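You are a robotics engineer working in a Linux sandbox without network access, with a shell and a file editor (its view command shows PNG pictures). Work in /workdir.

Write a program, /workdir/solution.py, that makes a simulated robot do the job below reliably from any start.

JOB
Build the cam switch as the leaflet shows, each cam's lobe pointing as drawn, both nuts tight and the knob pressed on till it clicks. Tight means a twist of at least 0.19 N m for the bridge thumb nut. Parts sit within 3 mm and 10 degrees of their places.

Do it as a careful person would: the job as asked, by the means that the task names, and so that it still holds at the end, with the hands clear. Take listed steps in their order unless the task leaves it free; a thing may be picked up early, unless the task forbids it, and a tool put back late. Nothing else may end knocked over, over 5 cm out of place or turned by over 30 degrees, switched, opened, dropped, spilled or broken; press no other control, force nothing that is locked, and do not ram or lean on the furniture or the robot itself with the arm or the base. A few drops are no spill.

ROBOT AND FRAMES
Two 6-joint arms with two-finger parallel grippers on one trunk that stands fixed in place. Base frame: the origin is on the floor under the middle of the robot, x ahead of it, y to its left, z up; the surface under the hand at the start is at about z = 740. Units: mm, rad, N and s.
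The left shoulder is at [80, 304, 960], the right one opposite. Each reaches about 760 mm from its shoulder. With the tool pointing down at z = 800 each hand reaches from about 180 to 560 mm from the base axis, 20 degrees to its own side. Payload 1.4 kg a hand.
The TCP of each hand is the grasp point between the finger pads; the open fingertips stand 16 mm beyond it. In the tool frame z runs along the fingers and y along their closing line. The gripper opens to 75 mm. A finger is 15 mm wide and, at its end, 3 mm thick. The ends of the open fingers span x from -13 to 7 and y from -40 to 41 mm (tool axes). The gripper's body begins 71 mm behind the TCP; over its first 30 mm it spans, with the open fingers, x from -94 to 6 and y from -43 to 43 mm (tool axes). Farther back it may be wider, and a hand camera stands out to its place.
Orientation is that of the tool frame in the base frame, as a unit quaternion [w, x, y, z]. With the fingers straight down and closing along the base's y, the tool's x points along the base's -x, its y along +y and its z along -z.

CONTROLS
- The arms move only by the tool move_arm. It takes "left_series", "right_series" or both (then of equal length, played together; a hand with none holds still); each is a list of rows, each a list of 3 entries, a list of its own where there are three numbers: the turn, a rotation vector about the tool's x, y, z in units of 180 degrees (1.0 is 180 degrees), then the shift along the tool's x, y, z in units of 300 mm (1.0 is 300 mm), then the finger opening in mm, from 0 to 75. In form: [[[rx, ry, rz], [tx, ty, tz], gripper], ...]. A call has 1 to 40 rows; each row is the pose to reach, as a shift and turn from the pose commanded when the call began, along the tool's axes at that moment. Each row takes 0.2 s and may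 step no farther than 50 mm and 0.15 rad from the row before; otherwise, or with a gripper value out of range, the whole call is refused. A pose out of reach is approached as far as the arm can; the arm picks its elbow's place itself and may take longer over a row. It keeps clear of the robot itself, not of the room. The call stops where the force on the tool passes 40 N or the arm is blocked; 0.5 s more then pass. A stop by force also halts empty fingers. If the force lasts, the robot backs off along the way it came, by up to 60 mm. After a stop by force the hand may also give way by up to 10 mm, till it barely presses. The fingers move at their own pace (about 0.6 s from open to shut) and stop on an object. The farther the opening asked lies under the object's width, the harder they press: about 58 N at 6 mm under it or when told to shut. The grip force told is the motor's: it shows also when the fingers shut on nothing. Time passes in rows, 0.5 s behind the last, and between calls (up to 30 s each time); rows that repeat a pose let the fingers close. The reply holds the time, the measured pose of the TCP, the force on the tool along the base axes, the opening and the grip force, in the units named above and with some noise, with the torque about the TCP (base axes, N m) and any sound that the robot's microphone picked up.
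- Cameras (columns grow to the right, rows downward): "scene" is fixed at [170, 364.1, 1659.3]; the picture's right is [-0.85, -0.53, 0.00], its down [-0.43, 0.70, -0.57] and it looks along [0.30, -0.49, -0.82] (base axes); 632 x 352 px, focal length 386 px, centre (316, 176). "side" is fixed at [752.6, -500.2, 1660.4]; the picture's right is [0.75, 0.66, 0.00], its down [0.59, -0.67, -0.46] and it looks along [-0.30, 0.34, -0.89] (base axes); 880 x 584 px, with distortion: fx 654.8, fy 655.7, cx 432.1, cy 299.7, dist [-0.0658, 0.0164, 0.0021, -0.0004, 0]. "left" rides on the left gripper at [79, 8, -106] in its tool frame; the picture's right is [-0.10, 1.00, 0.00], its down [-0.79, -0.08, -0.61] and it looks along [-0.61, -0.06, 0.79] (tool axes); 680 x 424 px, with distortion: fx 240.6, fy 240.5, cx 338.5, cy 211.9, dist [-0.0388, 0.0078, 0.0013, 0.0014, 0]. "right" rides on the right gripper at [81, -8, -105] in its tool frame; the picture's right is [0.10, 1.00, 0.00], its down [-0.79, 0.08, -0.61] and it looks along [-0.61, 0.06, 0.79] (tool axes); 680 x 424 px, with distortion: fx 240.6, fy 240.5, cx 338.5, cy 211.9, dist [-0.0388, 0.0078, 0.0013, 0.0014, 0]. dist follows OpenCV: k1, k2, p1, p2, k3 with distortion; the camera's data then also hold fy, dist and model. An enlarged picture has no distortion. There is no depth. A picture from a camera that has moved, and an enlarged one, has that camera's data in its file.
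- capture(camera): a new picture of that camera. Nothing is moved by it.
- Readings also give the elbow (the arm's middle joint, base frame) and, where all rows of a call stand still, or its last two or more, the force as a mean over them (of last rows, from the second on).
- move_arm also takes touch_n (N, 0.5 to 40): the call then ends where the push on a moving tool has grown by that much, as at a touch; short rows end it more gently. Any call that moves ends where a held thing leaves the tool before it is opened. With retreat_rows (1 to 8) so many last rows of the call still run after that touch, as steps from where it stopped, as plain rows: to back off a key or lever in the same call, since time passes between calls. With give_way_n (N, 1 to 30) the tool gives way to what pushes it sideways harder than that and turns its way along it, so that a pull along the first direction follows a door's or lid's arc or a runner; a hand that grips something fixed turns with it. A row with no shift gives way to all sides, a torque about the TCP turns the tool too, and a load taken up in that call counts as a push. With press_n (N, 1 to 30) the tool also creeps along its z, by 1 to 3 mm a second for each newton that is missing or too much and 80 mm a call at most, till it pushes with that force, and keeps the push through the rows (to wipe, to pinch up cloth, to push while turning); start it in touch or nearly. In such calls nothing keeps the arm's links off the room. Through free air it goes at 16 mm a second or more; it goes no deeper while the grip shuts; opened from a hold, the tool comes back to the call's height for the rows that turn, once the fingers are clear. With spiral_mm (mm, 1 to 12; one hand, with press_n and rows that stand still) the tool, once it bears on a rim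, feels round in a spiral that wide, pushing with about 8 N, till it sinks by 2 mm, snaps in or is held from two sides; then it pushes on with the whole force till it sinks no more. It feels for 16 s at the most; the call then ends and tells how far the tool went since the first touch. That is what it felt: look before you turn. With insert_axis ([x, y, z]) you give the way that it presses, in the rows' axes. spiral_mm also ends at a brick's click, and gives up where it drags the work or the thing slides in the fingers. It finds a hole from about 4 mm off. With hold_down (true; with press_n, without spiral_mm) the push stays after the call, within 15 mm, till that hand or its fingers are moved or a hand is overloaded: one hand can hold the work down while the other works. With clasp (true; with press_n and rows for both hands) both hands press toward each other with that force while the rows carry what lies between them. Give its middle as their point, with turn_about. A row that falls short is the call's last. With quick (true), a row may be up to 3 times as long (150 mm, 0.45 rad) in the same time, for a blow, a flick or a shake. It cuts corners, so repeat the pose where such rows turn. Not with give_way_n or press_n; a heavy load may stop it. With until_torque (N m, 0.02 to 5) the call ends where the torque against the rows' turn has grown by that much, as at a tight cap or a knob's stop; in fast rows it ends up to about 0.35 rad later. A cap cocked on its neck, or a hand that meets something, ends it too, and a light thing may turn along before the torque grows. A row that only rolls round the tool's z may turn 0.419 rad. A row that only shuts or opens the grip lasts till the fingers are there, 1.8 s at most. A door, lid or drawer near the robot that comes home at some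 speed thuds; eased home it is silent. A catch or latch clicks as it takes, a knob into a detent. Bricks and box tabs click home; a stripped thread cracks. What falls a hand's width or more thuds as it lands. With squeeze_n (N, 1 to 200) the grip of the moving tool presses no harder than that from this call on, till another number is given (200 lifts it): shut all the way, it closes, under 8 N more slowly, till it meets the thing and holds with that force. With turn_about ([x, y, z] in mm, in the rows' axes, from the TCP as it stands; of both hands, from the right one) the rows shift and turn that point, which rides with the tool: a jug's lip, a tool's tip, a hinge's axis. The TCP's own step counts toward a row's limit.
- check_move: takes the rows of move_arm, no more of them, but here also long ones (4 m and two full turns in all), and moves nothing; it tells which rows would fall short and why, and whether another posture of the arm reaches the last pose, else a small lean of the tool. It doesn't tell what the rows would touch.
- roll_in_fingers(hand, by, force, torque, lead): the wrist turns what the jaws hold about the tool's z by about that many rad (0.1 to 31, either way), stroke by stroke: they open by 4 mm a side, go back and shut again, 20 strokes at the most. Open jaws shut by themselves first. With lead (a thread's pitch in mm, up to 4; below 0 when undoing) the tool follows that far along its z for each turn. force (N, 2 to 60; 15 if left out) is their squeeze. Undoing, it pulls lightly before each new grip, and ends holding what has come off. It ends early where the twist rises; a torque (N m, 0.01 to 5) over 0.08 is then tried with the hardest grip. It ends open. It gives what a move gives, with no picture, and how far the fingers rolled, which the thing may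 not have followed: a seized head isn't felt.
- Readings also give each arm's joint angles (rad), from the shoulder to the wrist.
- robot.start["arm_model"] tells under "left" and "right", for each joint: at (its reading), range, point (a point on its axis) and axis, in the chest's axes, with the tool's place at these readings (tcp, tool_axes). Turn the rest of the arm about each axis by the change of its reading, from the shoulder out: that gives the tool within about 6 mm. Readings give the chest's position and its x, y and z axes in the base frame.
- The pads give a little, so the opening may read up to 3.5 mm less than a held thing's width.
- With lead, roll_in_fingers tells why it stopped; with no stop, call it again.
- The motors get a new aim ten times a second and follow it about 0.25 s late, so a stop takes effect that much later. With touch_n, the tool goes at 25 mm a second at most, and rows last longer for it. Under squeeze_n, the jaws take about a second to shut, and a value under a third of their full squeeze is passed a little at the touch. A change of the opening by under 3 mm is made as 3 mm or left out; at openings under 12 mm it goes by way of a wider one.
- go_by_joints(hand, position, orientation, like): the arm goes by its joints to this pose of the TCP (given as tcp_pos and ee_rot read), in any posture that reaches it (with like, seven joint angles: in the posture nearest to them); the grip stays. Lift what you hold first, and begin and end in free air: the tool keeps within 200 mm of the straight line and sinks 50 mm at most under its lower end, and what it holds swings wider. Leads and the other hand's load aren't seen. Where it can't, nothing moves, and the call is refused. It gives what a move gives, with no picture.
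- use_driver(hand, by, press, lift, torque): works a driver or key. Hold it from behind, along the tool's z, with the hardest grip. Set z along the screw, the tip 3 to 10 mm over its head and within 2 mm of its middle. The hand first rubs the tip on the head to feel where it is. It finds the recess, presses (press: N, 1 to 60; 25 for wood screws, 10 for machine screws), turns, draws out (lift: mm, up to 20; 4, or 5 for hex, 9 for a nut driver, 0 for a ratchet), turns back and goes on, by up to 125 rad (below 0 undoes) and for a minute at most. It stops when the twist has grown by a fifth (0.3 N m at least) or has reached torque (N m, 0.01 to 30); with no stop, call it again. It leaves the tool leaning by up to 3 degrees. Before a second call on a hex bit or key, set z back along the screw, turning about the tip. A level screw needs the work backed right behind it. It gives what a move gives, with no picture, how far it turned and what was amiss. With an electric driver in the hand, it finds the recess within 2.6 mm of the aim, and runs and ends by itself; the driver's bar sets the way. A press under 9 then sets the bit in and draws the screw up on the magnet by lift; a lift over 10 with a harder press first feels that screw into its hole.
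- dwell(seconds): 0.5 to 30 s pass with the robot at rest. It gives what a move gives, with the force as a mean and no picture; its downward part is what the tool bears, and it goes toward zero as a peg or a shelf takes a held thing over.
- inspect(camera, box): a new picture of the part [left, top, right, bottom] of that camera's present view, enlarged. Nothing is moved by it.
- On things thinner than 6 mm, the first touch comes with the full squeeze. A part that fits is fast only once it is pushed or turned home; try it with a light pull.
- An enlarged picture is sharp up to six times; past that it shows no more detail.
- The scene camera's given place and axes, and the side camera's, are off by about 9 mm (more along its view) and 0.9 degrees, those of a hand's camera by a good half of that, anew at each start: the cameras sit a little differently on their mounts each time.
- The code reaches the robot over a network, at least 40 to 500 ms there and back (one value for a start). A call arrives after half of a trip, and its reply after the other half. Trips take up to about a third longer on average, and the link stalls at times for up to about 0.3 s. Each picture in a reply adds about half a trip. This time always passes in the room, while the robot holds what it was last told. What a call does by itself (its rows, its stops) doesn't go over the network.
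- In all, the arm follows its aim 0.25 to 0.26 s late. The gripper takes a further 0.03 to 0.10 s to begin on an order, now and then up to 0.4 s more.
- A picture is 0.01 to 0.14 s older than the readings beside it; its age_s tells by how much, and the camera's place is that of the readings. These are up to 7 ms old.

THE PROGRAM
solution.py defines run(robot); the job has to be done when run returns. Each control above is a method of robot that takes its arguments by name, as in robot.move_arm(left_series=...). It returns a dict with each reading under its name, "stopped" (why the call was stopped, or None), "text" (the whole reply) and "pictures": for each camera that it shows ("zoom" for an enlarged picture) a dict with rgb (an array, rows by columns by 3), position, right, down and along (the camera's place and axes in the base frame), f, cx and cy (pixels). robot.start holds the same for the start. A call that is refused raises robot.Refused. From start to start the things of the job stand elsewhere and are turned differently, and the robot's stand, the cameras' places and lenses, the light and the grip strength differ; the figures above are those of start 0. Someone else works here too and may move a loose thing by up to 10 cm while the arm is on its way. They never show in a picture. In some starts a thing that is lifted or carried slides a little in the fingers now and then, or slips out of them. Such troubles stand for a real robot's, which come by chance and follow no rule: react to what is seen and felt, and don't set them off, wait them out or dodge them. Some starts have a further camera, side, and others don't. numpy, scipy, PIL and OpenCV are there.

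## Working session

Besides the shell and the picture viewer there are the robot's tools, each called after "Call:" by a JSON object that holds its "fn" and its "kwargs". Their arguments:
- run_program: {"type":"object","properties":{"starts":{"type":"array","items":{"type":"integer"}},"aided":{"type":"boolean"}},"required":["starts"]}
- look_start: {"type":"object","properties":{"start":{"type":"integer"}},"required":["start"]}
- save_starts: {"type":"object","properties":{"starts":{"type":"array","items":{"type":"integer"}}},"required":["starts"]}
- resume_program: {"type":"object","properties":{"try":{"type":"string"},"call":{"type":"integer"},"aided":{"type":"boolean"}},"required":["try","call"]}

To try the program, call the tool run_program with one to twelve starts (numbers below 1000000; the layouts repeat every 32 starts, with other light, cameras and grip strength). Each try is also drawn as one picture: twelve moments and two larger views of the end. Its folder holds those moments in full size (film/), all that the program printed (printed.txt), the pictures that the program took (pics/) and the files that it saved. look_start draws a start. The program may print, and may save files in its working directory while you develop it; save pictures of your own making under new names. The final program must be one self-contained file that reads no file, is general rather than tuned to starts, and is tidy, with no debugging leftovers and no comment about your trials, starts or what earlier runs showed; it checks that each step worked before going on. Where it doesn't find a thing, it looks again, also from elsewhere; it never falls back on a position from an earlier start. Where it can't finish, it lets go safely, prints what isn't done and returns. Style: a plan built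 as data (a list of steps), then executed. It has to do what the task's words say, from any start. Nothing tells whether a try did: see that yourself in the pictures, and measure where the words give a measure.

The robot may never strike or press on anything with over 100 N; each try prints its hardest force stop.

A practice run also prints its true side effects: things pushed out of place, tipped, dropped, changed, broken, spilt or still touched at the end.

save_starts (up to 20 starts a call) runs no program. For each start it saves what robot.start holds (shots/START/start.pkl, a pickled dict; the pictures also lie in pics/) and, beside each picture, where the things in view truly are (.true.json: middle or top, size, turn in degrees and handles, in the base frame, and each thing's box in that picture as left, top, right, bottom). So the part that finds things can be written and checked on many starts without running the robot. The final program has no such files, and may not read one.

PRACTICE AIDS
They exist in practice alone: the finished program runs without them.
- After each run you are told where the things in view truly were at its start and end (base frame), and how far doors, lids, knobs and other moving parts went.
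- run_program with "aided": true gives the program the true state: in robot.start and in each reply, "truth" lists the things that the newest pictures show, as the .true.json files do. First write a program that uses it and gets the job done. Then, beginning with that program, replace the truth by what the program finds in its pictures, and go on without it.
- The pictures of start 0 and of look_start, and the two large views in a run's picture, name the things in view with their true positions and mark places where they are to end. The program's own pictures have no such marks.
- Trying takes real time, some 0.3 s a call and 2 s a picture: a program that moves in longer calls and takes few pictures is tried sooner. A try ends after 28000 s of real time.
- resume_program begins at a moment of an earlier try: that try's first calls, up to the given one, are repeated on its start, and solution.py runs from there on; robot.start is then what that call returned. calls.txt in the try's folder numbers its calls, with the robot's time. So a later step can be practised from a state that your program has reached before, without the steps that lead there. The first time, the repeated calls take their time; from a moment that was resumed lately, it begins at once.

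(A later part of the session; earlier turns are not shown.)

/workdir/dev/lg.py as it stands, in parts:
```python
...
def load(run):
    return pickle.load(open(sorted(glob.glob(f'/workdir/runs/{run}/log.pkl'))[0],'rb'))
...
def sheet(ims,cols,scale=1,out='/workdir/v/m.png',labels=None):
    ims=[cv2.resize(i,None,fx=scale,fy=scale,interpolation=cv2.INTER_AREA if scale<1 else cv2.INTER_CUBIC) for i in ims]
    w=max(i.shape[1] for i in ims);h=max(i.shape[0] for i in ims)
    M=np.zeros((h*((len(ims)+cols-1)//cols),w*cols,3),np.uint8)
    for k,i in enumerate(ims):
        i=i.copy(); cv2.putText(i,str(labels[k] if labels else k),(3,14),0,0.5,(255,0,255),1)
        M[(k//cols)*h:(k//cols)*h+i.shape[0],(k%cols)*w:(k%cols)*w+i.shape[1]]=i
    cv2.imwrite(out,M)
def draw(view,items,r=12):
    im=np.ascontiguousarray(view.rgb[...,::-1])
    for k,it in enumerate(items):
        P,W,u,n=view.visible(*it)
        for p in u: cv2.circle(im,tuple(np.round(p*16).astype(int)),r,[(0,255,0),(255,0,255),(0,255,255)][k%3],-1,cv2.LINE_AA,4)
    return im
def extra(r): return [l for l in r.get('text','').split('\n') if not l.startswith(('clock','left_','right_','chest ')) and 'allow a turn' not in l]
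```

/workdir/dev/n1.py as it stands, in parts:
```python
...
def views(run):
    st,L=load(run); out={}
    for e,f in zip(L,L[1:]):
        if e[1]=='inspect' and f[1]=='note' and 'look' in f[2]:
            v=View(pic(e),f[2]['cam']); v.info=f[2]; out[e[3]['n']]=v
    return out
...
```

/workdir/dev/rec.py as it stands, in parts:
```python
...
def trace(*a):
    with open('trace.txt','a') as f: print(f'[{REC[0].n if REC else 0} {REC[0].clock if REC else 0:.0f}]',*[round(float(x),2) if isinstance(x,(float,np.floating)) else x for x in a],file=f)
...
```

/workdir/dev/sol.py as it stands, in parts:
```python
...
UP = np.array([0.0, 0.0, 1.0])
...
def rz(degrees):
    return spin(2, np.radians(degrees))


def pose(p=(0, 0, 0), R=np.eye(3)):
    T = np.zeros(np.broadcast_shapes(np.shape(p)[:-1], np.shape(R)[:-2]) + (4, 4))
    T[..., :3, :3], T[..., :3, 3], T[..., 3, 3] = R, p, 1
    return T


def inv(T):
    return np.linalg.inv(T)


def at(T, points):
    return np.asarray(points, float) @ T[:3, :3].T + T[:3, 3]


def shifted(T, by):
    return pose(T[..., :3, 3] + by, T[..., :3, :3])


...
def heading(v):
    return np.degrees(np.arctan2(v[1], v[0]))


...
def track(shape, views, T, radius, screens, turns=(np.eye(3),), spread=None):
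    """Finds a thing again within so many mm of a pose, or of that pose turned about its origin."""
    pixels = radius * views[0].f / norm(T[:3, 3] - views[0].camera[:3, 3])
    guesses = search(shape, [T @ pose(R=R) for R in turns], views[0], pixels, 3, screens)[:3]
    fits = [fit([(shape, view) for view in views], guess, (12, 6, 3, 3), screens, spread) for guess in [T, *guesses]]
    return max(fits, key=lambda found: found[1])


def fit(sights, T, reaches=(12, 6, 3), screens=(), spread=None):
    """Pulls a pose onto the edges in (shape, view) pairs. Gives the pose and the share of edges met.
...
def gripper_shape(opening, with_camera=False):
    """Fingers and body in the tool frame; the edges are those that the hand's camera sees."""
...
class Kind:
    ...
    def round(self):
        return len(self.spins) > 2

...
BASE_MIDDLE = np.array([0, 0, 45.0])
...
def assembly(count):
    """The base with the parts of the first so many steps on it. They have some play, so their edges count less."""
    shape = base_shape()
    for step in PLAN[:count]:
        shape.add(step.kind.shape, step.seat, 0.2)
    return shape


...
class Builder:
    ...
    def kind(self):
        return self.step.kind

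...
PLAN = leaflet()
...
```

```bash
cd /workdir; cat dev/old_nut_exp.py; echo ------; cat dev/x_exp.py; echo ------; cat dev/x_main.py dev/x_lim.py dev/build.sh dev/rec.py dev/mkres.py dev/ed.py
```

```text
LIMIT=99
def turning(self,hand):
    step=self.step; middle = at(step.seat, [0,0,11.5])
    outward = heading(at(hand.base, middle) - hand.chain.foot) - heading(hand.base[:3,0])
    tilts = np.arange(0, 45, 3); angles = np.arange(75, -76, -5)
    tools = pose(middle, rz(angles) @ pointing(outward, tilts)[:, None]) @ pose(-PAD)
    ok = hand.slack(hand.base @ shifted(tools, UP*7)) > 0.04
    ok = np.logical_and.accumulate((ok & ok[:, ::-1])[:, 15:], 1).sum(1)
    cost = np.where(ok>4, tilts/25+10/np.maximum(ok,1), np.inf); k=cost.argmin()
    return cost[k], tools[k, 16-ok[k]:15+ok[k]]
def see_nut(self,hand,height):
    step=self.step
    guess=hand.base@shifted(step.seat,UP*height)
    views=[hand.look(at(hand.base,BASE_SPAN)),hand.look(span(at(guess,NUT.middle),22))]
    scr=[hand.fingers(),(NUT.shape,guess)]
    B,s=track(assembly(self.number),views,hand.base,6,scr)
    moved=at(B,step.seat[:3,3])-at(hand.base,step.seat[:3,3]); hand.base=B
    guess=hand.base@shifted(step.seat,UP*height)
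    T,s2=track(NUT.shape,views[1:],guess,5,self.screens(hand))
    M=inv(hand.base@step.seat)@T
    trace('nut',s,s2,M[:3,3],'moved',moved,heading(B[:3,0]),'tool',(inv(guess)@hand.tool@pose(PAD))[:3,3])
    return M[2,3]
def EXPERIMENT(b):
    b.route=None; hand=b.hands[1]
    cost,tools=turning(b,hand); h=0.2
    path=hand.base@shifted(tools,UP*h)
    hand.set_opening(36); hand.set_opening(0,squeeze_n=200)
    y0=heading(hand.base[:3,0])
    for i in range(9,len(path)):
        q0=hand.q; aims=hand.ramp(path[i:i+1],hand.q)
        hand.send(aims[:-1])
        trace('part',i,hand.width,hand.reply[hand.side+'_grasp_force'],'lag',np.degrees(hand.q-aims[-2]),'moved',np.degrees(hand.q-q0)[5],hand.reply[hand.side+'_ft_torque'],[l for l in hand.reply['text'].split('\n') if not l.startswith(('left','right','chest','clock'))])
        see_nut(b,hand,h); note_state()
        if abs(heading(hand.base[:3,0])-y0)>12: break
    raise Done
------
LIMIT=99
def EXPERIMENT(b):
    hand=b.hands[1]; b.see_base(hand,True); trace(b.held(hand)[:3,3])
    q0=hand.q; K=np.array([80,80,80,10,10,10.])
    p=lambda q:at(hand.chain.forward(q),PAD)
    J=np.array([(p(q0+d)-p(q0))/1e-4/1000 for d in np.eye(6)*1e-4])
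    for F in (3,6,9,12,16,20,25,30,35,40,45):
        aim=q0+J@[0,0,-F]/K
        ok=hand.send([aim]*4)
        trace('F',F,ok,'aim',np.degrees(aim-q0),'q',np.degrees(hand.q-q0),hand.reply['right_force'],hand.reply['right_ft_torque'],[l for l in hand.reply['text'].split('\n') if not l.startswith(('left','right','chest','clock'))])
        b.see_base(hand,True); trace('held',b.held(hand)[:3,3],np.degrees(turn_of(b.held(hand)))); note_state()
        if not ok or 'click' in hand.reply['text'] or norm(hand.q-q0)>0.12: break
    hand.send([hand.q]*3); b.see_base(hand,True); trace('held',b.held(hand)[:3,3])
    raise Done
------
def state_of(b): return dict(number=b.number,hands=[{k:v for k,v in vars(h).items() if k not in('robot','chain','lens','reply')}|{'reply':{k:v for k,v in h.reply.items() if k not in('pictures','arm_model')}} for h in b.hands],
    more={k:v for k,v in vars(b).items() if k not in('robot','hands','route','number')})
BUILDER=[]
def note_state(**kw):
    if BUILDER: REC[0].note(state=state_of(BUILDER[0]),**kw)
_do=Builder.do_step
class Done(BaseException): pass
def _stepped(self,*a):
    r=REC[0]; note_state(step=self.number); r.tag=f's{self.number}'; trace('=== step',self.number,self.kind.name)
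    if self.number>=LIMIT: raise Done
    _do(self,*a); r.save()
Builder.do_step=_stepped
_fol=Hand.follow
def _followed(self,*a,**k):
    _fol(self,*a,**k); note_state()
Hand.follow=_followed
def signature(r):
    return np.array(r['left_tcp_pos']+r['right_tcp_pos'] if isinstance(r.get('left_tcp_pos'),list) else np.r_[r['left_tcp_pos'],r['right_tcp_pos']]) if 'left_tcp_pos' in r else np.tile(r['pictures']['zoom']['position'],2)
RES=None; EXPERIMENT=None
def main(robot):
    global calibrate
    robot.tag='calib'
    if 'arm_model' not in robot.start or (RES and robot.start.get('clock')!=0):
        import base64,zlib
        items=pickle.loads(zlib.decompress(base64.b64decode(RES)))
        sig,n,start,state=min(items,key=lambda it:norm(it[0]-signature(robot.start)))
        print(list(robot.start),list(robot.start['pictures']),robot.start['text'][:200]); print('resumed at',n,'sig miss',norm(sig-signature(robot.start)))
        for p in start['pictures'].values(): p['rgb']=np.zeros(p['rgb'],np.uint8)
        robot.start=start; robot.n=n
        b=Builder(robot); b.number=state['number']; vars(b).update(state.get('more',{}))
        for h,s in zip(b.hands,state['hands']): vars(h).update(s)
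        calibrate=lambda *a:None
    else: b=Builder(robot)
    BUILDER.append(b)
    try: EXPERIMENT(b) if EXPERIMENT else b.build()
    except Done: pass
LIMIT=13
#!/bin/bash
cd /workdir; cat src/*.py > dev/sol.py; cat dev/sol.py "$@" > solution.py; python3 -c "import ast;ast.parse(open('solution.py').read())"

# ======== dev only
import pickle, time, traceback
np.set_printoptions(precision=2,suppress=True,linewidth=220)
class Rec:
    def __init__(s,robot): s.r=robot; s.start=robot.start; s.Refused=robot.Refused; s.log=[]; s.tag=''; s.n=0; s.clock=0; s.truth={}
    def __getattr__(s,n):
        def f(**kw):
            r=getattr(s.r,n)(**kw); d=dict(r); s.n+=1; s.clock=r.get('clock',s.clock); d['n']=s.n
            d['pictures']={c:{k:(cv2.imencode('.jpg',v,[1,96,cv2.IMWRITE_JPEG_SAMPLING_FACTOR,cv2.IMWRITE_JPEG_SAMPLING_FACTOR_444])[1] if k=='rgb' else v) for k,v in p.items()} for c,p in r.get('pictures',{}).items()}
            s.log.append((s.tag,n,kw,d)); return r
        return f
    def note(s,**kw): s.log.append((s.tag,'note',kw,{'n':s.n}))
    def save(s): pickle.dump((s.start,s.log),open('log.pkl','wb'))
def run(robot):
    robot=Rec(robot); REC.append(robot); t=time.time()
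    try: main(robot)
    except Exception: traceback.print_exc(file=__import__('sys').stdout)
    finally: robot.save(); print('real',round(time.time()-t),'cpu',round(time.process_time()),len(robot.log))
def trace(*a):
    with open('trace.txt','a') as f: print(f'[{REC[0].n if REC else 0} {REC[0].clock if REC else 0:.0f}]',*[round(float(x),2) if isinstance(x,(float,np.floating)) else x for x in a],file=f)
REC=[]
_send=Hand.send
def _logged(self,aims,openings=None,**o):
    q0=self.q; ok=_send(self,aims,openings,**o)
    if REC: REC[0].note(send=self.side,q0=q0,aims=np.array(aims),q1=self.q,ok=ok,tool=self.tool)
    return ok
Hand.send=_logged
_look=Hand.look
def _looked(self,points):
    v=_look(self,points)
    if REC: REC[0].note(look=self.side,cam=v.camera,tool=self.tool,width=self.width,base=self.base,grip=self.grip)
    return v
Hand.look=_looked
# mkres.py RUN:N ... -> dev/x_res.py (state after call N; N=sK means start of step K)
from lg import *
import base64,zlib
items=[]
for a in sys.argv[1:]:
    run,n=a.split(':'); st,L=load(run)
    S=[(e[3]['n'],e[2]['state']) for e in L if e[1]=='note' and 'state' in e[2]]
    if n[0]=='s': n=[k for k,s in S if s['number']==int(n[1:])][0]
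    n=int(n); near=[k for k,s in S if abs(k-n)<8]
    assert n in near,near
    state=[s for k,s in S if k==n][-1]
    r=[e[3] for e in L if e[1]!='note' and e[3]['n']==n][0]
    sig=np.r_[r['left_tcp_pos'],r['right_tcp_pos']] if 'left_tcp_pos' in r else np.tile(r['pictures']['zoom']['position'],2)
    st=dict(st); st['pictures']={c:{**p,'rgb':p['rgb'].shape} for c,p in st['pictures'].items() if c in('left','right')}
    last=[e[3] for e in L if e[1]!='note' and e[3]['n']<=n and 'left_tcp_pos' in e[3]][-1]
    sig=np.r_[last['left_tcp_pos'],last['right_tcp_pos']]
    for h in state['hands']: h.setdefault('reply',{k:v for k,v in last.items() if k!='pictures'})
    items.append((sig,n,st,state)); print(run,n,'step',state['number'])
open('/workdir/dev/x_res.py','w').write('RES=%r\n'%base64.b64encode(zlib.compress(pickle.dumps(items))).decode())
def sub(f,a,b):
    f='/workdir/src/'+f if not f.startswith('/') else f
    s=open(f).read(); assert s.count(a)==1,(f,a,s.count(a)); open(f,'w').write(s.replace(a,b))
def cut(f,a,b,new):
    "replace from the start of a up to (not including) b"
    f='/workdir/src/'+f if not f.startswith('/') else f
    s=open(f).read(); assert s.count(a)==1,(f,a,s.count(a)); i=s.index(a); j=len(s) if b is None else s.index(b,i+1); open(f,'w').write(s[:i]+new+s[j:])
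```

```bash
cd /workdir/dev; cat n1.py lg.py; ls ../runs | tail -22 | tr '\n' ' '; echo; grep -h "^\[.*gap\|entered" ../runs/018_start0/trace.txt | cut -c1-110 | head -50
```

```text
from lg import *
import sol
def views(run):
    st,L=load(run); out={}
    for e,f in zip(L,L[1:]):
        if e[1]=='inspect' and f[1]=='note' and 'look' in f[2]:
            v=View(pic(e),f[2]['cam']); v.info=f[2]; out[e[3]['n']]=v
    return out
def nut(p):
    R,Rb,zc,rc,H,c,rh,rh2,c2=p
    shape = Shape()
    shape.cone(AXIS, 0, rc, zc, rc, 1, 3)
    shape.cone(AXIS, zc, R, H-c, R, 1, 5)
    shape.cone(AXIS, H-c, Rb, H, Rb-c)
    shape.circle(AXIS,0,rc+.01,1,20); shape.circle(AXIS,zc,Rb,1,32); shape.circle(AXIS,H-c,Rb+.01,.7,32); shape.circle(AXIS,H,Rb-c,.7,32)
    shape.circle(AXIS,H,rh,1,12)
    return shape
if __name__=='__main__':
    V=views('020_start0'); S=[]
    for n in (505,507,510,518,527,542,570):
        v=V[n]; i=v.info; scr=[(gripper_shape(round(i['width']*2)/2),i['tool'])]
        g=i['tool']@inv(i['grip']) if i['grip'] is not None else pose([431.5,259,738.5])
        T,s=track(NUT.shape,[v],g,8,scr); S.append([v,T,scr]); print(n,s,T[:3,3])
    def score(p,keep=False):
        sh=nut(p); t=0
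        for it in S:
            T,s=fit([(sh,it[0])],it[1],(5,3,3),it[2]); t+=s
            if keep: it[1]=T
        return t/len(S)
    p=np.array([12.1,12.1,4.8,7.6,14.3,.8,3.6,3,0.]); best=score(p,True)
    for st in (.4,.2,.2,.1,.1,.05):
        for k in range(2,7):
            for d in (st,-st):
                q=p.copy(); q[k]+=d; s=score(q)
                if s>best: p,best=q,s; score(p,True)
        print(p,best)
    sh=nut(p)
    sheet([draw(v,[(sh,T,scr)],20)[::-1,::-1] for v,T,scr in [S[k] for k in (0,2,3,6)]],2)
    for v,T,scr in S: print(T[:3,3],(inv(T)@v.info['tool'])[:3,3],lean(T@pose(R=rx(180))))
import pickle,cv2,numpy as np,glob,sys
sys.path.insert(0,'/workdir/dev')
from sol import *
np.set_printoptions(precision=2,suppress=True,linewidth=200)
def trace(*a): print(*[round(float(x),2) if isinstance(x,(float,np.floating)) else x for x in a])
import sol; sol.trace=trace
def load(run):
    return pickle.load(open(sorted(glob.glob(f'/workdir/runs/{run}/log.pkl'))[0],'rb'))
def pic(e):
    p=dict(list(e[3]['pictures'].values())[0]); p['rgb']=cv2.imdecode(p['rgb'],1); return p
def sheet(ims,cols,scale=1,out='/workdir/v/m.png',labels=None):
    ims=[cv2.resize(i,None,fx=scale,fy=scale,interpolation=cv2.INTER_AREA if scale<1 else cv2.INTER_CUBIC) for i in ims]
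    w=max(i.shape[1] for i in ims);h=max(i.shape[0] for i in ims)
    M=np.zeros((h*((len(ims)+cols-1)//cols),w*cols,3),np.uint8)
    for k,i in enumerate(ims):
        i=i.copy(); cv2.putText(i,str(labels[k] if labels else k),(3,14),0,0.5,(255,0,255),1)
        M[(k//cols)*h:(k//cols)*h+i.shape[0],(k%cols)*w:(k%cols)*w+i.shape[1]]=i
    cv2.imwrite(out,M)
def draw(view,items,r=12):
    im=np.ascontiguousarray(view.rgb[...,::-1])
    for k,it in enumerate(items):
        P,W,u,n=view.visible(*it)
        for p in u: cv2.circle(im,tuple(np.round(p*16).astype(int)),r,[(0,255,0),(255,0,255),(0,255,255)][k%3],-1,cv2.LINE_AA,4)
    return im
def extra(r): return [l for l in r.get('text','').split('\n') if not l.startswith(('clock','left_','right_','chest ')) and 'allow a turn' not in l]
016_start19 016_start2 016_start5 016_start7 016_start8 017_start0 017_start15 017_start9 018_start0 018_start15 018_start2 018_start20 018_start9 019_start0 020_start0 021_start0 022_start0 023_start0 024_start0 025_start0 026_start0 027_start0 
[56 100] gap 15.13 [ 6.08 -2.06] [ 0.78 -0.78 -0.13]
[58 104] gap 7.93 [1.59 2.26] [ 0.56 -0.81 -0.07]
[62 108] gap 8.0 [-0.13  1.85] [ 0.5  -0.46  0.34]
[65 110] gap 8.17 [1.55 1.18] [ 0.19 -0.79  0.09]
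[67 113] entered [-0.22  0.62 -5.48] [-0.31 -0.09  0.06]
[102 184] gap 14.23 [1.88 9.1 ] [ 1.51 -0.31 -1.25]
[104 188] gap 6.7 [-0.77  2.72] [ 1.03  0.01 -0.01]
[106 189] gap 6.56 [-1.45  2.43] [0.97 0.29 0.  ]
[110 194] gap 6.57 [-0.68  1.39] [ 0.75  0.09 -0.04]
[112 196] entered [ 0.39 -0.44 -6.69] [-0.48 -0.46  0.18]
[134 235] gap 13.61 [-3.38  2.72] [2.15 0.44 0.74]
[136 237] gap 13.34 [-1.41  3.07] [ 2.35 -0.26 -0.3 ]
[138 240] entered [ 0.61 -1.88 -7.34] [-0.31 -0.88  0.03]
[165 285] gap 14.31 [ 7.24 -0.16] [ 0.88 -0.85 -0.23]
[167 288] gap 4.48 [-1.48  4.87] [ 1.04 -0.36  0.84]
[170 291] gap 4.32 [1.23 0.85] [-0.14 -1.16 -0.5 ]
[172 294] entered [-0.09  0.47 -5.1 ] [-0.38 -0.65 -0.61]
[206 361] gap 15.29 [-2.62  5.49] [ 2.52  0.79 -0.79]
[210 365] gap 15.39 [-1.85  3.61] [1.97 0.73 0.23]
[212 368] entered [  0.11  -0.38 -10.9 ] [-1.02 -0.44  0.86]
[235 410] gap 14.38 [-0.45  3.26] [1.47 0.27 0.45]
[237 413] entered [ 1.89 -2.44 -9.93] [-1.06 -0.74  0.02]
[265 459] gap 16.99 [ 7.79 -2.05] [ 0.45 -1.12 -0.62]
[267 462] gap 10.18 [0.99 3.08] [ 0.99 -0.69  0.21]
[269 464] gap 9.47 [1.79 2.54] [ 0.63 -1.05 -0.16]
[273 468] gap 9.52 [0.81 0.9 ] [ 0.22 -0.77 -0.24]
[275 469] gap 9.67 [0.99 0.76] [ 0.15 -0.86  0.13]
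[279 473] gap 9.73 [1.2  1.08] [ 0.13 -0.86 -0.2 ]
[283 477] gap 10.23 [0.66 1.35] [ 0.31 -0.74  0.03]
[287 481] gap 9.95 [0.97 2.01] [ 0.36 -0.96  0.05]
[289 483] gap 10.14 [1.81 1.34] [ 0.21 -1.1  -0.17]
[291 485] entered [-0.24  0.31 -3.94] [-0.4  -0.29 -0.1 ]
[312 520] gap 14.28 [ 8.06 -2.68] [ 0.74 -0.71 -0.3 ]
[314 524] gap 8.43 [0.21 4.12] [ 1.18 -0.57  0.87]
[317 526] gap 8.05 [1.11 1.45] [ 0.16 -0.52 -0.54]
[319 529] entered [-0.59 -1.72 -6.99] [-1.01 -0.36 -0.43]
[343 570] gap 14.44 [-2.61  2.56] [1.8  0.61 0.66]
[345 572] gap 14.26 [-1.44  3.03] [1.99 0.3  0.12]
[347 575] entered [ 1.01 -2.11 -8.95] [-0.27 -0.74  0.39]
[370 614] gap 17.07 [3.98 1.32] [ 0.89 -1.07 -0.12]
[372 616] gap 17.04 [2.75 2.74] [ 1.28 -0.37 -0.04]
[374 619] entered [-0.05  0.35 -1.43] [ 0.44  0.78 -0.25]
[376 622] gap 13.43 [-0.14 -0.19] [ 0.17  0.93 -0.  ]
[380 626] gap 13.42 [1.98 3.21] [1.03 0.36 0.04]
[383 628] gap 13.35 [3.24 1.25] [0.39 0.05 0.1 ]
[387 632] gap 13.84 [1.56 1.98] [ 0.59  0.4  -0.39]
[389 634] gap 13.75 [2.31 2.46] [ 0.69 -0.01  0.23]
[391 637] entered [-0.39  0.34 -7.23] [-0.46  1.42  0.62]
[429 708] gap 14.73 [-2.86  6.32] [ 2.63  0.46 -1.02]
[433 712] gap 14.61 [-1.21  3.99] [2.13 0.13 0.11]
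```

```bash
cd /workdir/dev; cat > s1.py <<'EOF'
from n1 import *
import re
def levelled(T):
    return pose(at(T,BASE_MIDDLE)-BASE_MIDDLE, rz(heading(T[:3,0])))
def seat_fit(step,base,view,screens):
    out=[]
    for h in np.arange(0,step.travel,4):
        T,s=fit([(step.kind.shape,view)],base@shifted(step.seat,UP*h),(9,5,3,3),screens,[0.7,0.7,4,1,1,2])
        out.append((s,(inv(base@step.seat)@T)[:3,3]))
    return max(out,key=lambda o:o[0])
for run in sys.argv[1:]:
    V=views(run); lines=open(f'/workdir/runs/{run}/trace.txt').read().split('\n')
    for l in lines:
        m=re.match(r'\[(\d+) \d+\] SEATED (\d+) (\S+)',l)
        if not m: continue
        n,k=int(m[1]),int(m[2]); w,c,p=V[n-2],V[n-1],V[n]; i=w.info
        scr=[(gripper_shape(round(i['width']*2)/2),i['tool'])]
        step=PLAN[k]; tip=np.r_[step.seat[:2,3],step.tip]
        B,s=track(assembly(k),[w,c],levelled(i['base']),15,scr+[(step.kind.shape,i['base']@step.seat)])
        C,s2=fit([(assembly(k),c)],B,(6,3,3),scr,[1]*3+[.1]*3)
        r=seat_fit(step,B,p,scr+[(assembly(k),B)])
        neg=seat_fit(PLAN[k+1],B,p,scr+[(assembly(k+1),B)])
        print(run[4:],k,step.kind.name[:6],'base %.2f close %.2f'%(s,s2),at(inv(B),at(C,tip))-tip,'old',m[3],'seat %.2f'%r[0],r[1],'neg %.2f'%neg[0],neg[1])
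EOF
python3 s1.py 018_start0 018_start2 018_start9 018_start20
```

```text
start0 0 barrie base 0.80 close 0.81 [0.   0.01 0.02] old 0.86 seat 0.85 [-0.02  0.36  0.14] neg 0.23 [-0.16 -0.03 34.5 ]
start0 1 switch base 0.81 close 0.78 [0.04 0.01 0.03] old 0.8 seat 0.79 [-0.22 -0.06  0.23] neg 0.15 [-0.07  0.01 64.3 ]
start0 2 red ca base 0.81 close 0.81 [0.14 0.02 0.17] old 0.7 seat 0.70 [ 0.41 -0.01 -0.01] neg 0.38 [ 0.05 -0.23 -1.16]
start0 3 barrie base 0.78 close 0.75 [-0.    0.02  0.03] old 0.8 seat 0.79 [0.12 0.27 0.02] neg 0.18 [0.08 0.11 0.12]
start0 4 switch base 0.81 close 0.75 [0.01 0.   0.  ] old 0.78 seat 0.78 [-0.09  0.32  0.28] neg 0.20 [ 0.02  0.33 52.81]
start0 5 yellow base 0.80 close 0.77 [ 0.13 -0.01  0.17] old 0.69 seat 0.70 [-0.38  0.06  0.03] neg 0.26 [ 0.06 -0.02 -1.63]
start0 6 barrie base 0.76 close 0.65 [ 0.    0.04 -0.02] old 0.8 seat 0.79 [-0.2   0.24  0.09] neg 0.14 [-0.1   0.03 -0.03]
start0 7 switch base 0.73 close 0.60 [-0.   -0.03  0.01] old 0.66 seat 0.64 [-0.18 -0.13  0.38] neg 0.15 [ 0.1   0.01 16.84]
start0 8 blue c base 0.76 close 0.69 [ 0.04 -0.03  0.07] old 0.73 seat 0.73 [ 0.28 -0.03  0.37] neg 0.44 [ 0.17  0.29 -1.36]
start0 9 barrie base 0.68 close 0.59 [-0.06  0.2  -0.06] old 0.76 seat 0.76 [ 0.15 -0.07  0.16] neg 0.21 [-0.08 -0.09  3.44]
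start0 10 switch base 0.76 close 0.67 [-0.07 -0.01 -0.11] old 0.7 seat 0.73 [-0.08  0.37  0.37] neg 0.20 [0.   0.07 8.18]
start0 11 white  base 0.75 close 0.63 [ 0.07 -0.    0.16] old 0.74 seat 0.74 [ 0.3   0.32 -0.43] neg 0.25 [ 0.01 -0.28  2.76]
start0 12 bridge base 0.75 close 0.44 [0.01 0.02 0.03] old 0.91 seat 0.91 [0.07 0.13 0.33] neg 0.25 [0.01 0.1  4.88]
start2 0 barrie base 0.84 close 0.83 [0.06 0.01 0.16] old 0.81 seat 0.80 [-0.22  0.32  0.03] neg 0.20 [ 0.04  0.21 41.15]
start2 1 switch base 0.77 close 0.74 [-0.07  0.01  0.09] old 0.7 seat 0.70 [ 0.25  0.   -0.19] neg 0.11 [ 0.35 -0.03  3.84]
start2 2 red ca base 0.80 close 0.80 [-0.06 -0.01 -0.02] old 0.69 seat 0.66 [-0.07 -0.55  0.48] neg 0.34 [-0.01  0.7  -1.13]
start2 3 barrie base 0.83 close 0.74 [-0.    0.02  0.06] old 0.82 seat 0.82 [-0.05 -0.04 -0.32] neg 0.28 [ 0.5  -0.39 -1.45]
start2 4 switch base 0.82 close 0.73 [-0.01  0.    0.08] old 0.71 seat 0.72 [ 0.49 -0.11  0.6 ] neg 0.25 [-0.25 -0.7  44.68]
start2 5 yellow base 0.60 close 0.52 [-0.02 -0.   -0.01] old 0.17 seat 0.22 [-0.07  0.38 19.7 ] neg 0.17 [0.   0.26 3.74]
start2 6 barrie base 0.80 close 0.69 [ 0.19 -0.07  0.49] old 0.78 seat 0.79 [0.31 0.21 0.17] neg 0.15 [ 0.18  0.4  13.67]
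start2 7 switch base 0.80 close 0.66 [0.08 0.   0.19] old 0.7 seat 0.73 [-0.28  0.21  0.54] neg 0.27 [ 0.2   0.4  15.81]
start2 8 blue c base 0.79 close 0.72 [0.02 0.   0.02] old 0.7 seat 0.70 [ 0.41 -0.09 -0.07] neg 0.20 [ 0.25  0.27 -0.98]
start2 9 barrie base 0.80 close 0.66 [ 0.   -0.    0.07] old 0.79 seat 0.80 [ 0.33 -0.35 -0.2 ] neg 0.18 [0.07 0.53 7.74]
start2 10 switch base 0.74 close 0.64 [-0.17  0.    0.2 ] old 0.74 seat 0.72 [-0.48  0.02  0.36] neg 0.16 [ 0.53 -0.06 12.74]
start2 11 white  base 0.76 close 0.56 [-0.13  0.   -0.07] old 0.47 seat 0.73 [-0.14 -0.42 -0.41] neg 0.22 [ 0.1  -0.46  0.31]
start2 12 bridge base 0.83 close 0.49 [-0.02  0.    0.  ] old 0.89 seat 0.89 [ 0.    0.56 -0.37] neg 0.26 [0.06 0.43 2.07]
start9 0 barrie base 0.79 close 0.79 [-0.08 -0.01  0.08] old 0.82 seat 0.82 [ 0.16 -0.28  0.03] neg 0.33 [ 0.01 -0.19 49.6 ]
start9 1 switch base 0.78 close 0.77 [-0.1   0.    0.11] old 0.68 seat 0.68 [0.31 0.18 0.01] neg 0.14 [-0.07 -0.13 -0.09]
start9 2 red ca base 0.82 close 0.82 [ 0.18 -0.    0.19] old 0.7 seat 0.70 [-0.28 -0.13 -0.11] neg 0.24 [-0.09  0.09  2.42]
start9 3 barrie base 0.77 close 0.75 [-0.05 -0.    0.08] old 0.8 seat 0.80 [-0.08 -0.11  0.1 ] neg 0.27 [-0.17 -0.06 35.57]
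start9 4 switch base 0.75 close 0.70 [-0.13  0.    0.15] old 0.77 seat 0.74 [-0.07 -0.31  0.08] neg 0.17 [-0.14  0.   15.82]
start9 5 yellow base 0.80 close 0.77 [ 0.02 -0.03  0.03] old 0.7 seat 0.70 [-0.1   0.6   0.29] neg 0.36 [0.34 0.16 0.  ]
start9 6 barrie base 0.76 close 0.72 [-0.14  0.01  0.14] old 0.79 seat 0.79 [0.11 0.43 0.23] neg 0.28 [ 0.03 -0.04 15.11]
start9 7 switch base 0.74 close 0.66 [-0.15  0.    0.15] old 0.7 seat 0.70 [-0.13 -0.02  0.14] neg 0.24 [-0.29 -0.16 12.11]
start9 8 blue c base 0.78 close 0.72 [0.23 0.   0.24] old 0.7 seat 0.70 [0.3  0.38 0.52] neg 0.35 [-0.02  0.08 -0.31]
start9 9 barrie base 0.73 close 0.64 [-0.09  0.    0.09] old 0.81 seat 0.81 [-0.07  0.02  0.13] neg 0.29 [-0.1  -0.16  4.79]
start9 10 switch base 0.74 close 0.65 [-0.08 -0.01  0.08] old 0.74 seat 0.74 [-0.4  -0.31  0.3 ] neg 0.25 [-0.24 -0.   23.46]
start9 11 white  base 0.76 close 0.64 [ 0.04 -0.01  0.04] old 0.79 seat 0.79 [-0.47  0.14 -0.02] neg 0.29 [-0.27  0.03 11.93]
start9 12 bridge base 0.79 close 0.48 [-0.04 -0.03 -0.03] old 0.88 seat 0.87 [ 0.32 -0.39 -0.18] neg 0.26 [ 0.06 -0.24  2.6 ]
```

```bash
cd /workdir/dev; grep -n "SEATED 5" -B14 -A3 ../runs/018_start2/trace.txt | cut -c1-150; cat > s2.py <<'EOF'
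from n1 import *
V=views('018_start2'); n=int(sys.argv[1]); k=5
w,c,p=V[n-2],V[n-1],V[n]; i=w.info
scr=[(gripper_shape(round(i['width']*2)/2),i['tool'])]
B=p.info['base']
sheet([draw(v,[(assembly(k),B,scr),(PLAN[k].kind.shape,B@PLAN[k].seat,scr)],20)[::-1,::-1] for v in (w,c,p)],2)
EOF
python3 s2.py $(grep "SEATED 5" ../runs/018_start2/trace.txt | sed 's/\[\([0-9]*\) .*/\1/')
```

```text
258-[248 474]  base 0.78 [-0.25 -0.17  0.32] [-0.01  0.   -0.03]
259-[248 474]  grip 0.69 36.1 [ 0.03 -0.13 -0.07] [ 0.2  -0.13 -0.28]
260-[248 474] entered [ 1.19 -0.71 -9.72] [-1.22 -0.68  0.11]
261-[249 478] slide [-0.87  0.79 47.69] [ 0.3   0.24 -0.1 ]
262-[250 480] slide [-0.78  1.03 46.82] [ 0.3   0.41 -0.03]
263-[251 480]  base 0.81 [-1.16  0.26 -1.03] [-0.01 -0.06  0.07]
264-[251 480]  grip 0.66 36.1 [-0.02  0.55  0.41] [-0.55  0.21  1.31]
265-[252 484] slide [-1.73  1.66 48.23] [ 0.16  1.19 -0.45]
266-[253 484]  base 0.8 [-0.48  0.57 -0.27] [ 0.04 -0.05  0.11]
267-[253 484]  grip 0.67 36.1 [-0.04  0.19  0.12] [-0.05  0.08  0.05]
268-[254 487] slide [-1.49  2.07 48.58] [ 0.31  1.21 -0.45]
269-[255 487]  base 0.8 [-0.31  0.34  0.11] [-0.02  0.01  0.03]
270-[255 487]  grip 0.66 36.1 [0.02 0.02 0.  ] [ 0.08 -0.05 -0.1 ]
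271-[259 492]  base 0.6 [ 2.11 -0.28  0.92] [-0.01  0.09 -0.16]
272:[260 492] SEATED 5 0.17 [ 0.32 -0.17 -0.54] [ 2.28 -2.56 -0.24]
273-[260 492] === step 6 barrier
274-[264 502] spot barrier [554.39 229.07 753.  ] 0.9 True
275-[264 502] fetch barrier left [np.float64(0.51), np.float64(inf)] [557.47 227.65 745.6 ] 0.52 11.59 50.0
```

View /workdir/v/m.png

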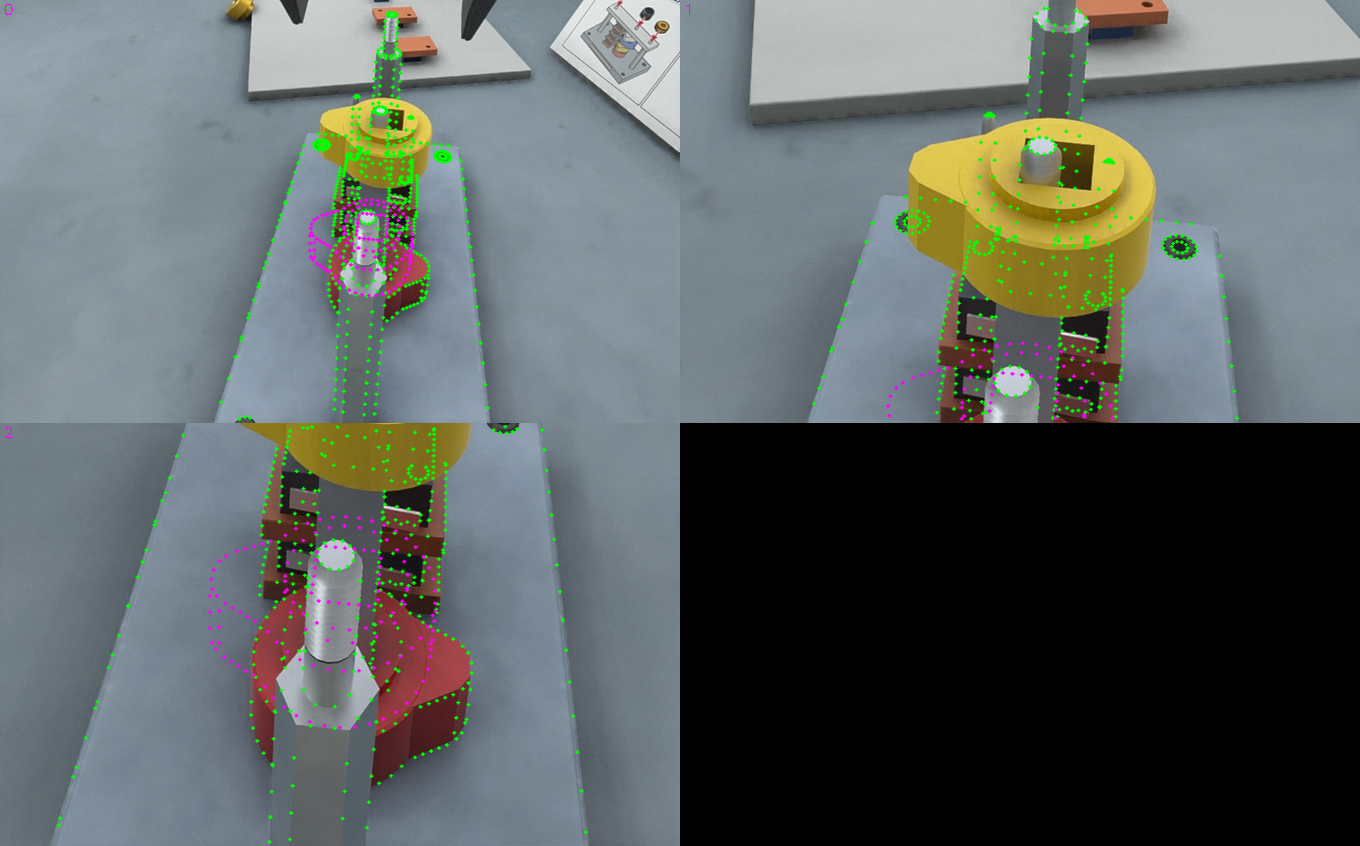

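```bash
cd /workdir/runs; for r in 018_start0 018_start2 018_start9; do awk '/=== step/{k=$5} /entered|slide/{ if (k==2||k==5||k==8||k==11) printf "%s%s", ($3=="entered"?"\n" k ": ":" | "), gensub(/ +/," ","g",gensub(/^[^]]*\] [a-z]* /,"",1)) }' $r/trace.txt; done | cut -c1-260; echo; for r in 018_start0 018_start2; do awk '/=== step/{k=$5} /entered|slide/{ if (!(k==2||k==5||k==8||k==11)) printf "%s%s", ($3=="entered"?"\n" k ": ":" | "), gensub(/ +/," ","g",gensub(/^[^]]*\] [a-z]* (\[[^]]*\]).*/,"\\1",1)) }' $r/trace.txt; done | cut -c1-200
```

```text
2: [ 0.61 -1.88 -7.34] [-0.31 -0.88 0.03] | [-0.62 -0.16 58.81] [-0.03 -0.06 0.08] | [-0.6 -0.11 44.2 ] [ 0.13 -0.06 0.06] | [-0.72 -0.41 29. ] [-0.11 -0.14 0.09] | [-0.83 -0.31 12.61] [-0.03 -0.06 0.08] | [-0.31 -0.25 0.31] [-0.03 -0.06 0.08]
5: [ 1.89 -2.44 -9.93] [-1.06 -0.74 0.02] | [-0.04 -0.54 39.97] [-0.21 0.07 0. ] | [ 0.5 -1.02 22.86] [-0.21 -0.09 -0. ] | [ 0.04 -0.43 6.68] [-0.05 0.07 -0.02] | [ 0.25 -0.21 0.89] [ 0.11 0.07 -0.05]
8: [ 1.01 -2.11 -8.95] [-0.27 -0.74 0.39] | [-0.73 0.26 28.57] [ 0.14 0.34 -0.04] | [-0.86 -0.16 13.04] [-0.03 -0.04 0.04] | [-0.37 -0.07 4.45] [ 0.04 0.03 -0.12]
11: [-0.02 -1.33 -6.91] [-0.66 0.14 0.24] | [-0.02 0.45 14.77] [-0.07 0.12 0.01] | [-1.28 -1.04 0.9 ] [0.02 0.37 0.17]
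2: [ 1.77 -2.05 -9.01] [ 0.1 -1.58 0.11] | [ 0.97 -0.09 54.96] [-0.21 -0.18 -0.1 ] | [ 0.06 -0.38 39.52] [-0.04 -0.13 -0.09] | [ 0.65 0.22 22.91] [-0.15 -0.05 -0.14] | [ 0.13 -1.53 14.69] [-0.2 -0.16 -0.04] | [ 0.08 -0.3 14.58] [-0.19 -0.16 -0.04] | [ 1.73 -0.
5: [ 1.19 -0.71 -9.72] [-1.22 -0.68 0.11] | [-0.87 0.79 47.69] [ 0.3 0.24 -0.1 ] | [-0.78 1.03 46.82] [ 0.3 0.41 -0.03] | [-1.73 1.66 48.23] [ 0.16 1.19 -0.45] | [-1.49 2.07 48.58] [ 0.31 1.21 -0.45]
8: [ 1.34 -0.08 -8.27] [-0.18 -1.32 -0.13] | [-0.51 0.92 31.4 ] [0.01 0.21 0.05] | [ 0.1 -0.41 15.87] [-0.32 0.08 0.11] | [ 0.2 -0.62 1.23] [-0.28 -0.02 0.03]
11: [ 0.66 -0.97 -9.82] [-0.34 -0.45 0.71] | [ 0.07 -0.39 11.73] [-0.14 -0.21 0.02] | [ 0.29 -0.27 1.95] [-0.01 -0.03 -0.01]
2: [ 1.08 -1.91 -8.05] [-0.07 -2.17 -0.04] | [ 0.27 0.58 57.5 ] [ 0.05 -0.29 0.2 ] | [-0.13 -0.36 43.61] [ 0.14 -0.04 0.09] | [-0.18 -0.3 30. ] [ 0.21 -0.12 0.07] | [-0.1 -0.15 15.51] [ 0.29 -0.05 0.05] | [-0.52 -1.46 0.55] [-0.03 -0.18 0.13]
5: [ 0.88 -0.32 -4.01] [ 0.48 -1.28 -0.06] | [-0.4 1.07 48.74] [0.2 0.2 0.02] | [-0.01 -0.03 37.56] [ 0.23 0.12 -0.11] | [-0.48 -0.39 31.97] [0.23 0.09 0. ] | [-0.46 -0.27 29.86] [0.01 0.04 0.02]
8: [ 0.04 -1.06 -3.87] [-0.27 -0.31 0.08] | [-0.88 0.92 34.69] [0.41 0.06 0.07] | [ 0.01 0.56 19.51] [ 0.16 -0.2 0.04] | [-0.28 0.4 5.21] [ 0.16 -0.2 0.04] | [-0.81 -0.34 1.92] [ 0.18 -0.02 0.12]
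11: [ 1.42 -1.64 -5.4 ] [-0.44 -0.16 -0.02] | [ 0.32 0.94 15.44] [-0.01 0.04 -0.02] | [-0.23 0.15 2.06] [ 0.14 0.22 -0.05]


0: [-0.22 0.62 -5.48] | [ 0.77 -0.82 39.2 ] | [ 0.36 0.82 38.51]
1: [ 0.39 -0.44 -6.69] | [ 0.28 -0.55 32.91] | [-0.68 -0.59 17.12] | [ 0.67 -1.06 1.41]
3: [-0.09 0.47 -5.1 ] | [ 1.18 0.17 27.64] | [ 1.08 0.2 20.86]
4: [ 0.11 -0.38 -10.9 ] | [-0.58 -0.55 12.9 ] | [-0.36 0.29 1.11]
6: [-0.24 0.31 -3.94] | [ 0.46 0.68 13.14] | [0.66 0.13 3.63]
7: [-0.59 -1.72 -6.99] | [ 0.36 -1.82 4.54] | [-0.38 -0.87 1.04]
9: [-0.05 0.35 -1.43]
9: [-0.39 0.34 -7.23] | [-0.36 1.29 1.13]
10: [-0.18 -0.39 -5.32] | [-0.55 0.43 0.7 ]
12: [ 0.72 -0.67 -11.42] | [0.92 0.16 0.14]
0: [-0.66 -0.59 -3.88] | [-0.55 0.37 42.28] | [-0.16 0.2 25.65] | [0.21 0.32 9.05] | [-0.9 0.87 6.55] | [-0.81 0.89 6.55] | [0.22 0.41 7.59] | [-0.05 0.75 8.04]
1: [ 0.02 -0.24 -6.82] | [ 0.82 0.65 33.61] | [ 1.45 0.5 15.49] | [0.23 0.83 1.09]
3: [-0.39 -0.25 -6.67] | [-0.1 0.59 23.8 ] | [0.3 0.02 6.48] | [0.59 0.86 1.58]
4: [ 0.11 -0.42 -7.05] | [-0.18 1.03 19.31] | [-0.44 0.52 4.9 ] | [-0.35 0.51 1.79]
6: [-0.44 -0.22 -7.4 ] | [-0.65 0.23 9.47] | [ 0.26 0.64 -0.23]
7: [ 0.17 -0.48 -6.54] | [0.4 0.79 4.06]
9: [-0.36 -0.02 -7.37] | [ 0.36 -0.59 0.07]
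10: [ 0.34 -0.4 -5.94] | [0.3 1.57 0.9 ]
12: [ 0.77 0.28 -5.09] | [0.76 0.27 0.4 ]
```

```bash
cd /workdir/dev; grep -h "^\[.* F " ../runs/027_start0/trace.txt | cut -c1-330; python3 - <<'EOF'
from lg import *
import collections
C=collections.Counter()
for run in ['018_start0','018_start15','018_start2','018_start9','018_start20','027_start0','026_start0']:
    st,L=load(run)
    for e in L:
        if e[1]!='note':
            for l in extra(e[3]): C[l[:110]]+=1
            if 'heard' in e[3].get('text',''): keys=[k for k in e[3] if not k.startswith(('left','right','chest'))]
for k,v in C.most_common(14): print(v,k)
print(keys)
EOF
```

```text
[540 889] F 3 True aim [ 0.    0.97  0.56  0.21 -0.17 -0.01] q [ 0.02 -0.2   0.8  -0.73  0.07 -0.12] [4.9, 1.5, 3.3] [0.01, 0.11, 0.08] []
[543 892] F 6 True aim [ 0.    1.95  1.12  0.41 -0.34 -0.02] q [-0.03  0.18  0.5  -0.47  0.05 -0.01] [-3.2, -1.6, 3.3] [-0.02, -0.02, 0.03] []
[546 895] F 9 True aim [ 0.    2.92  1.68  0.62 -0.5  -0.03] q [ 0.    0.11  0.71 -0.62  0.06 -0.08] [-1.8, -2.5, 6.8] [-0.06, 0.03, 0.05] []
[549 898] F 12 True aim [ 0.    3.89  2.24  0.82 -0.67 -0.04] q [-0.06  0.17  0.74 -0.65 -0.03 -0.13] [0.7, -0.2, 11.2] [-0.08, 0.06, -0.01] []
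[552 901] F 16 True aim [ 0.    5.19  2.99  1.1  -0.9  -0.05] q [-0.02  0.23  0.79 -0.66  0.05 -0.08] [1.6, 0.7, 14.3] [-0.03, 0.08, -0.01] []
[555 904] F 20 True aim [ 0.    6.49  3.73  1.37 -1.12 -0.07] q [-0.04  0.34  0.94 -0.93  0.05 -0.1 ] [1.6, 1.1, 17.9] [-0.01, 0.1, -0.02] ['heard: snap']
[558 907] F 25 True aim [ 0.    8.11  4.67  1.71 -1.4  -0.08] q [-0.01  0.31  1.16 -0.87 -0.04 -0.03] [-1.8, -1.1, 22.0] [-0.04, 0.07, 0.03] []
[561 910] F 30 True aim [ 0.    9.73  5.6   2.06 -1.68 -0.1 ] q [ 0.03  0.81  1.3  -0.58 -0.01 -0.01] [-2.0, -1.6, 25.9] [0.04, -0.08, 0.0] []
[564 914] F 35 False aim [ 0.   11.35  6.53  2.4  -1.96 -0.12] q [-0.02  0.28  0.64 -0.8   0.13 -0.02] [1.0, -0.3, 4.1] [-0.1, 0.25, 0.0] ['stops so far: 1', 'stopped in row 4 (right hand): the arm was blocked; the commanded pose is now the measured one']
23 3.90 times; it has an f, cx and cy of its own
20 1.19 times; it has an f, cx and cy of its own
20 5.96 times; it has an f, cx and cy of its own
19 3.86 times; it has an f, cx and cy of its own
19 3.93 times; it has an f, cx and cy of its own
18 3.94 times; it has an f, cx and cy of its own
17 4.00 times; it has an f, cx and cy of its own
15 3.89 times; it has an f, cx and cy of its own
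15 4.02 times; it has an f, cx and cy of its own
15 3.92 times; it has an f, cx and cy of its own
14 5.95 times; it has an f, cx and cy of its own
14 1.20 times; it has an f, cx and cy of its own
14 3.91 times; it has an f, cx and cy of its own
13 3.96 times; it has an f, cx and cy of its own
['stopped', 'text', 'clock', 'heard', 'pictures', 'n']
```

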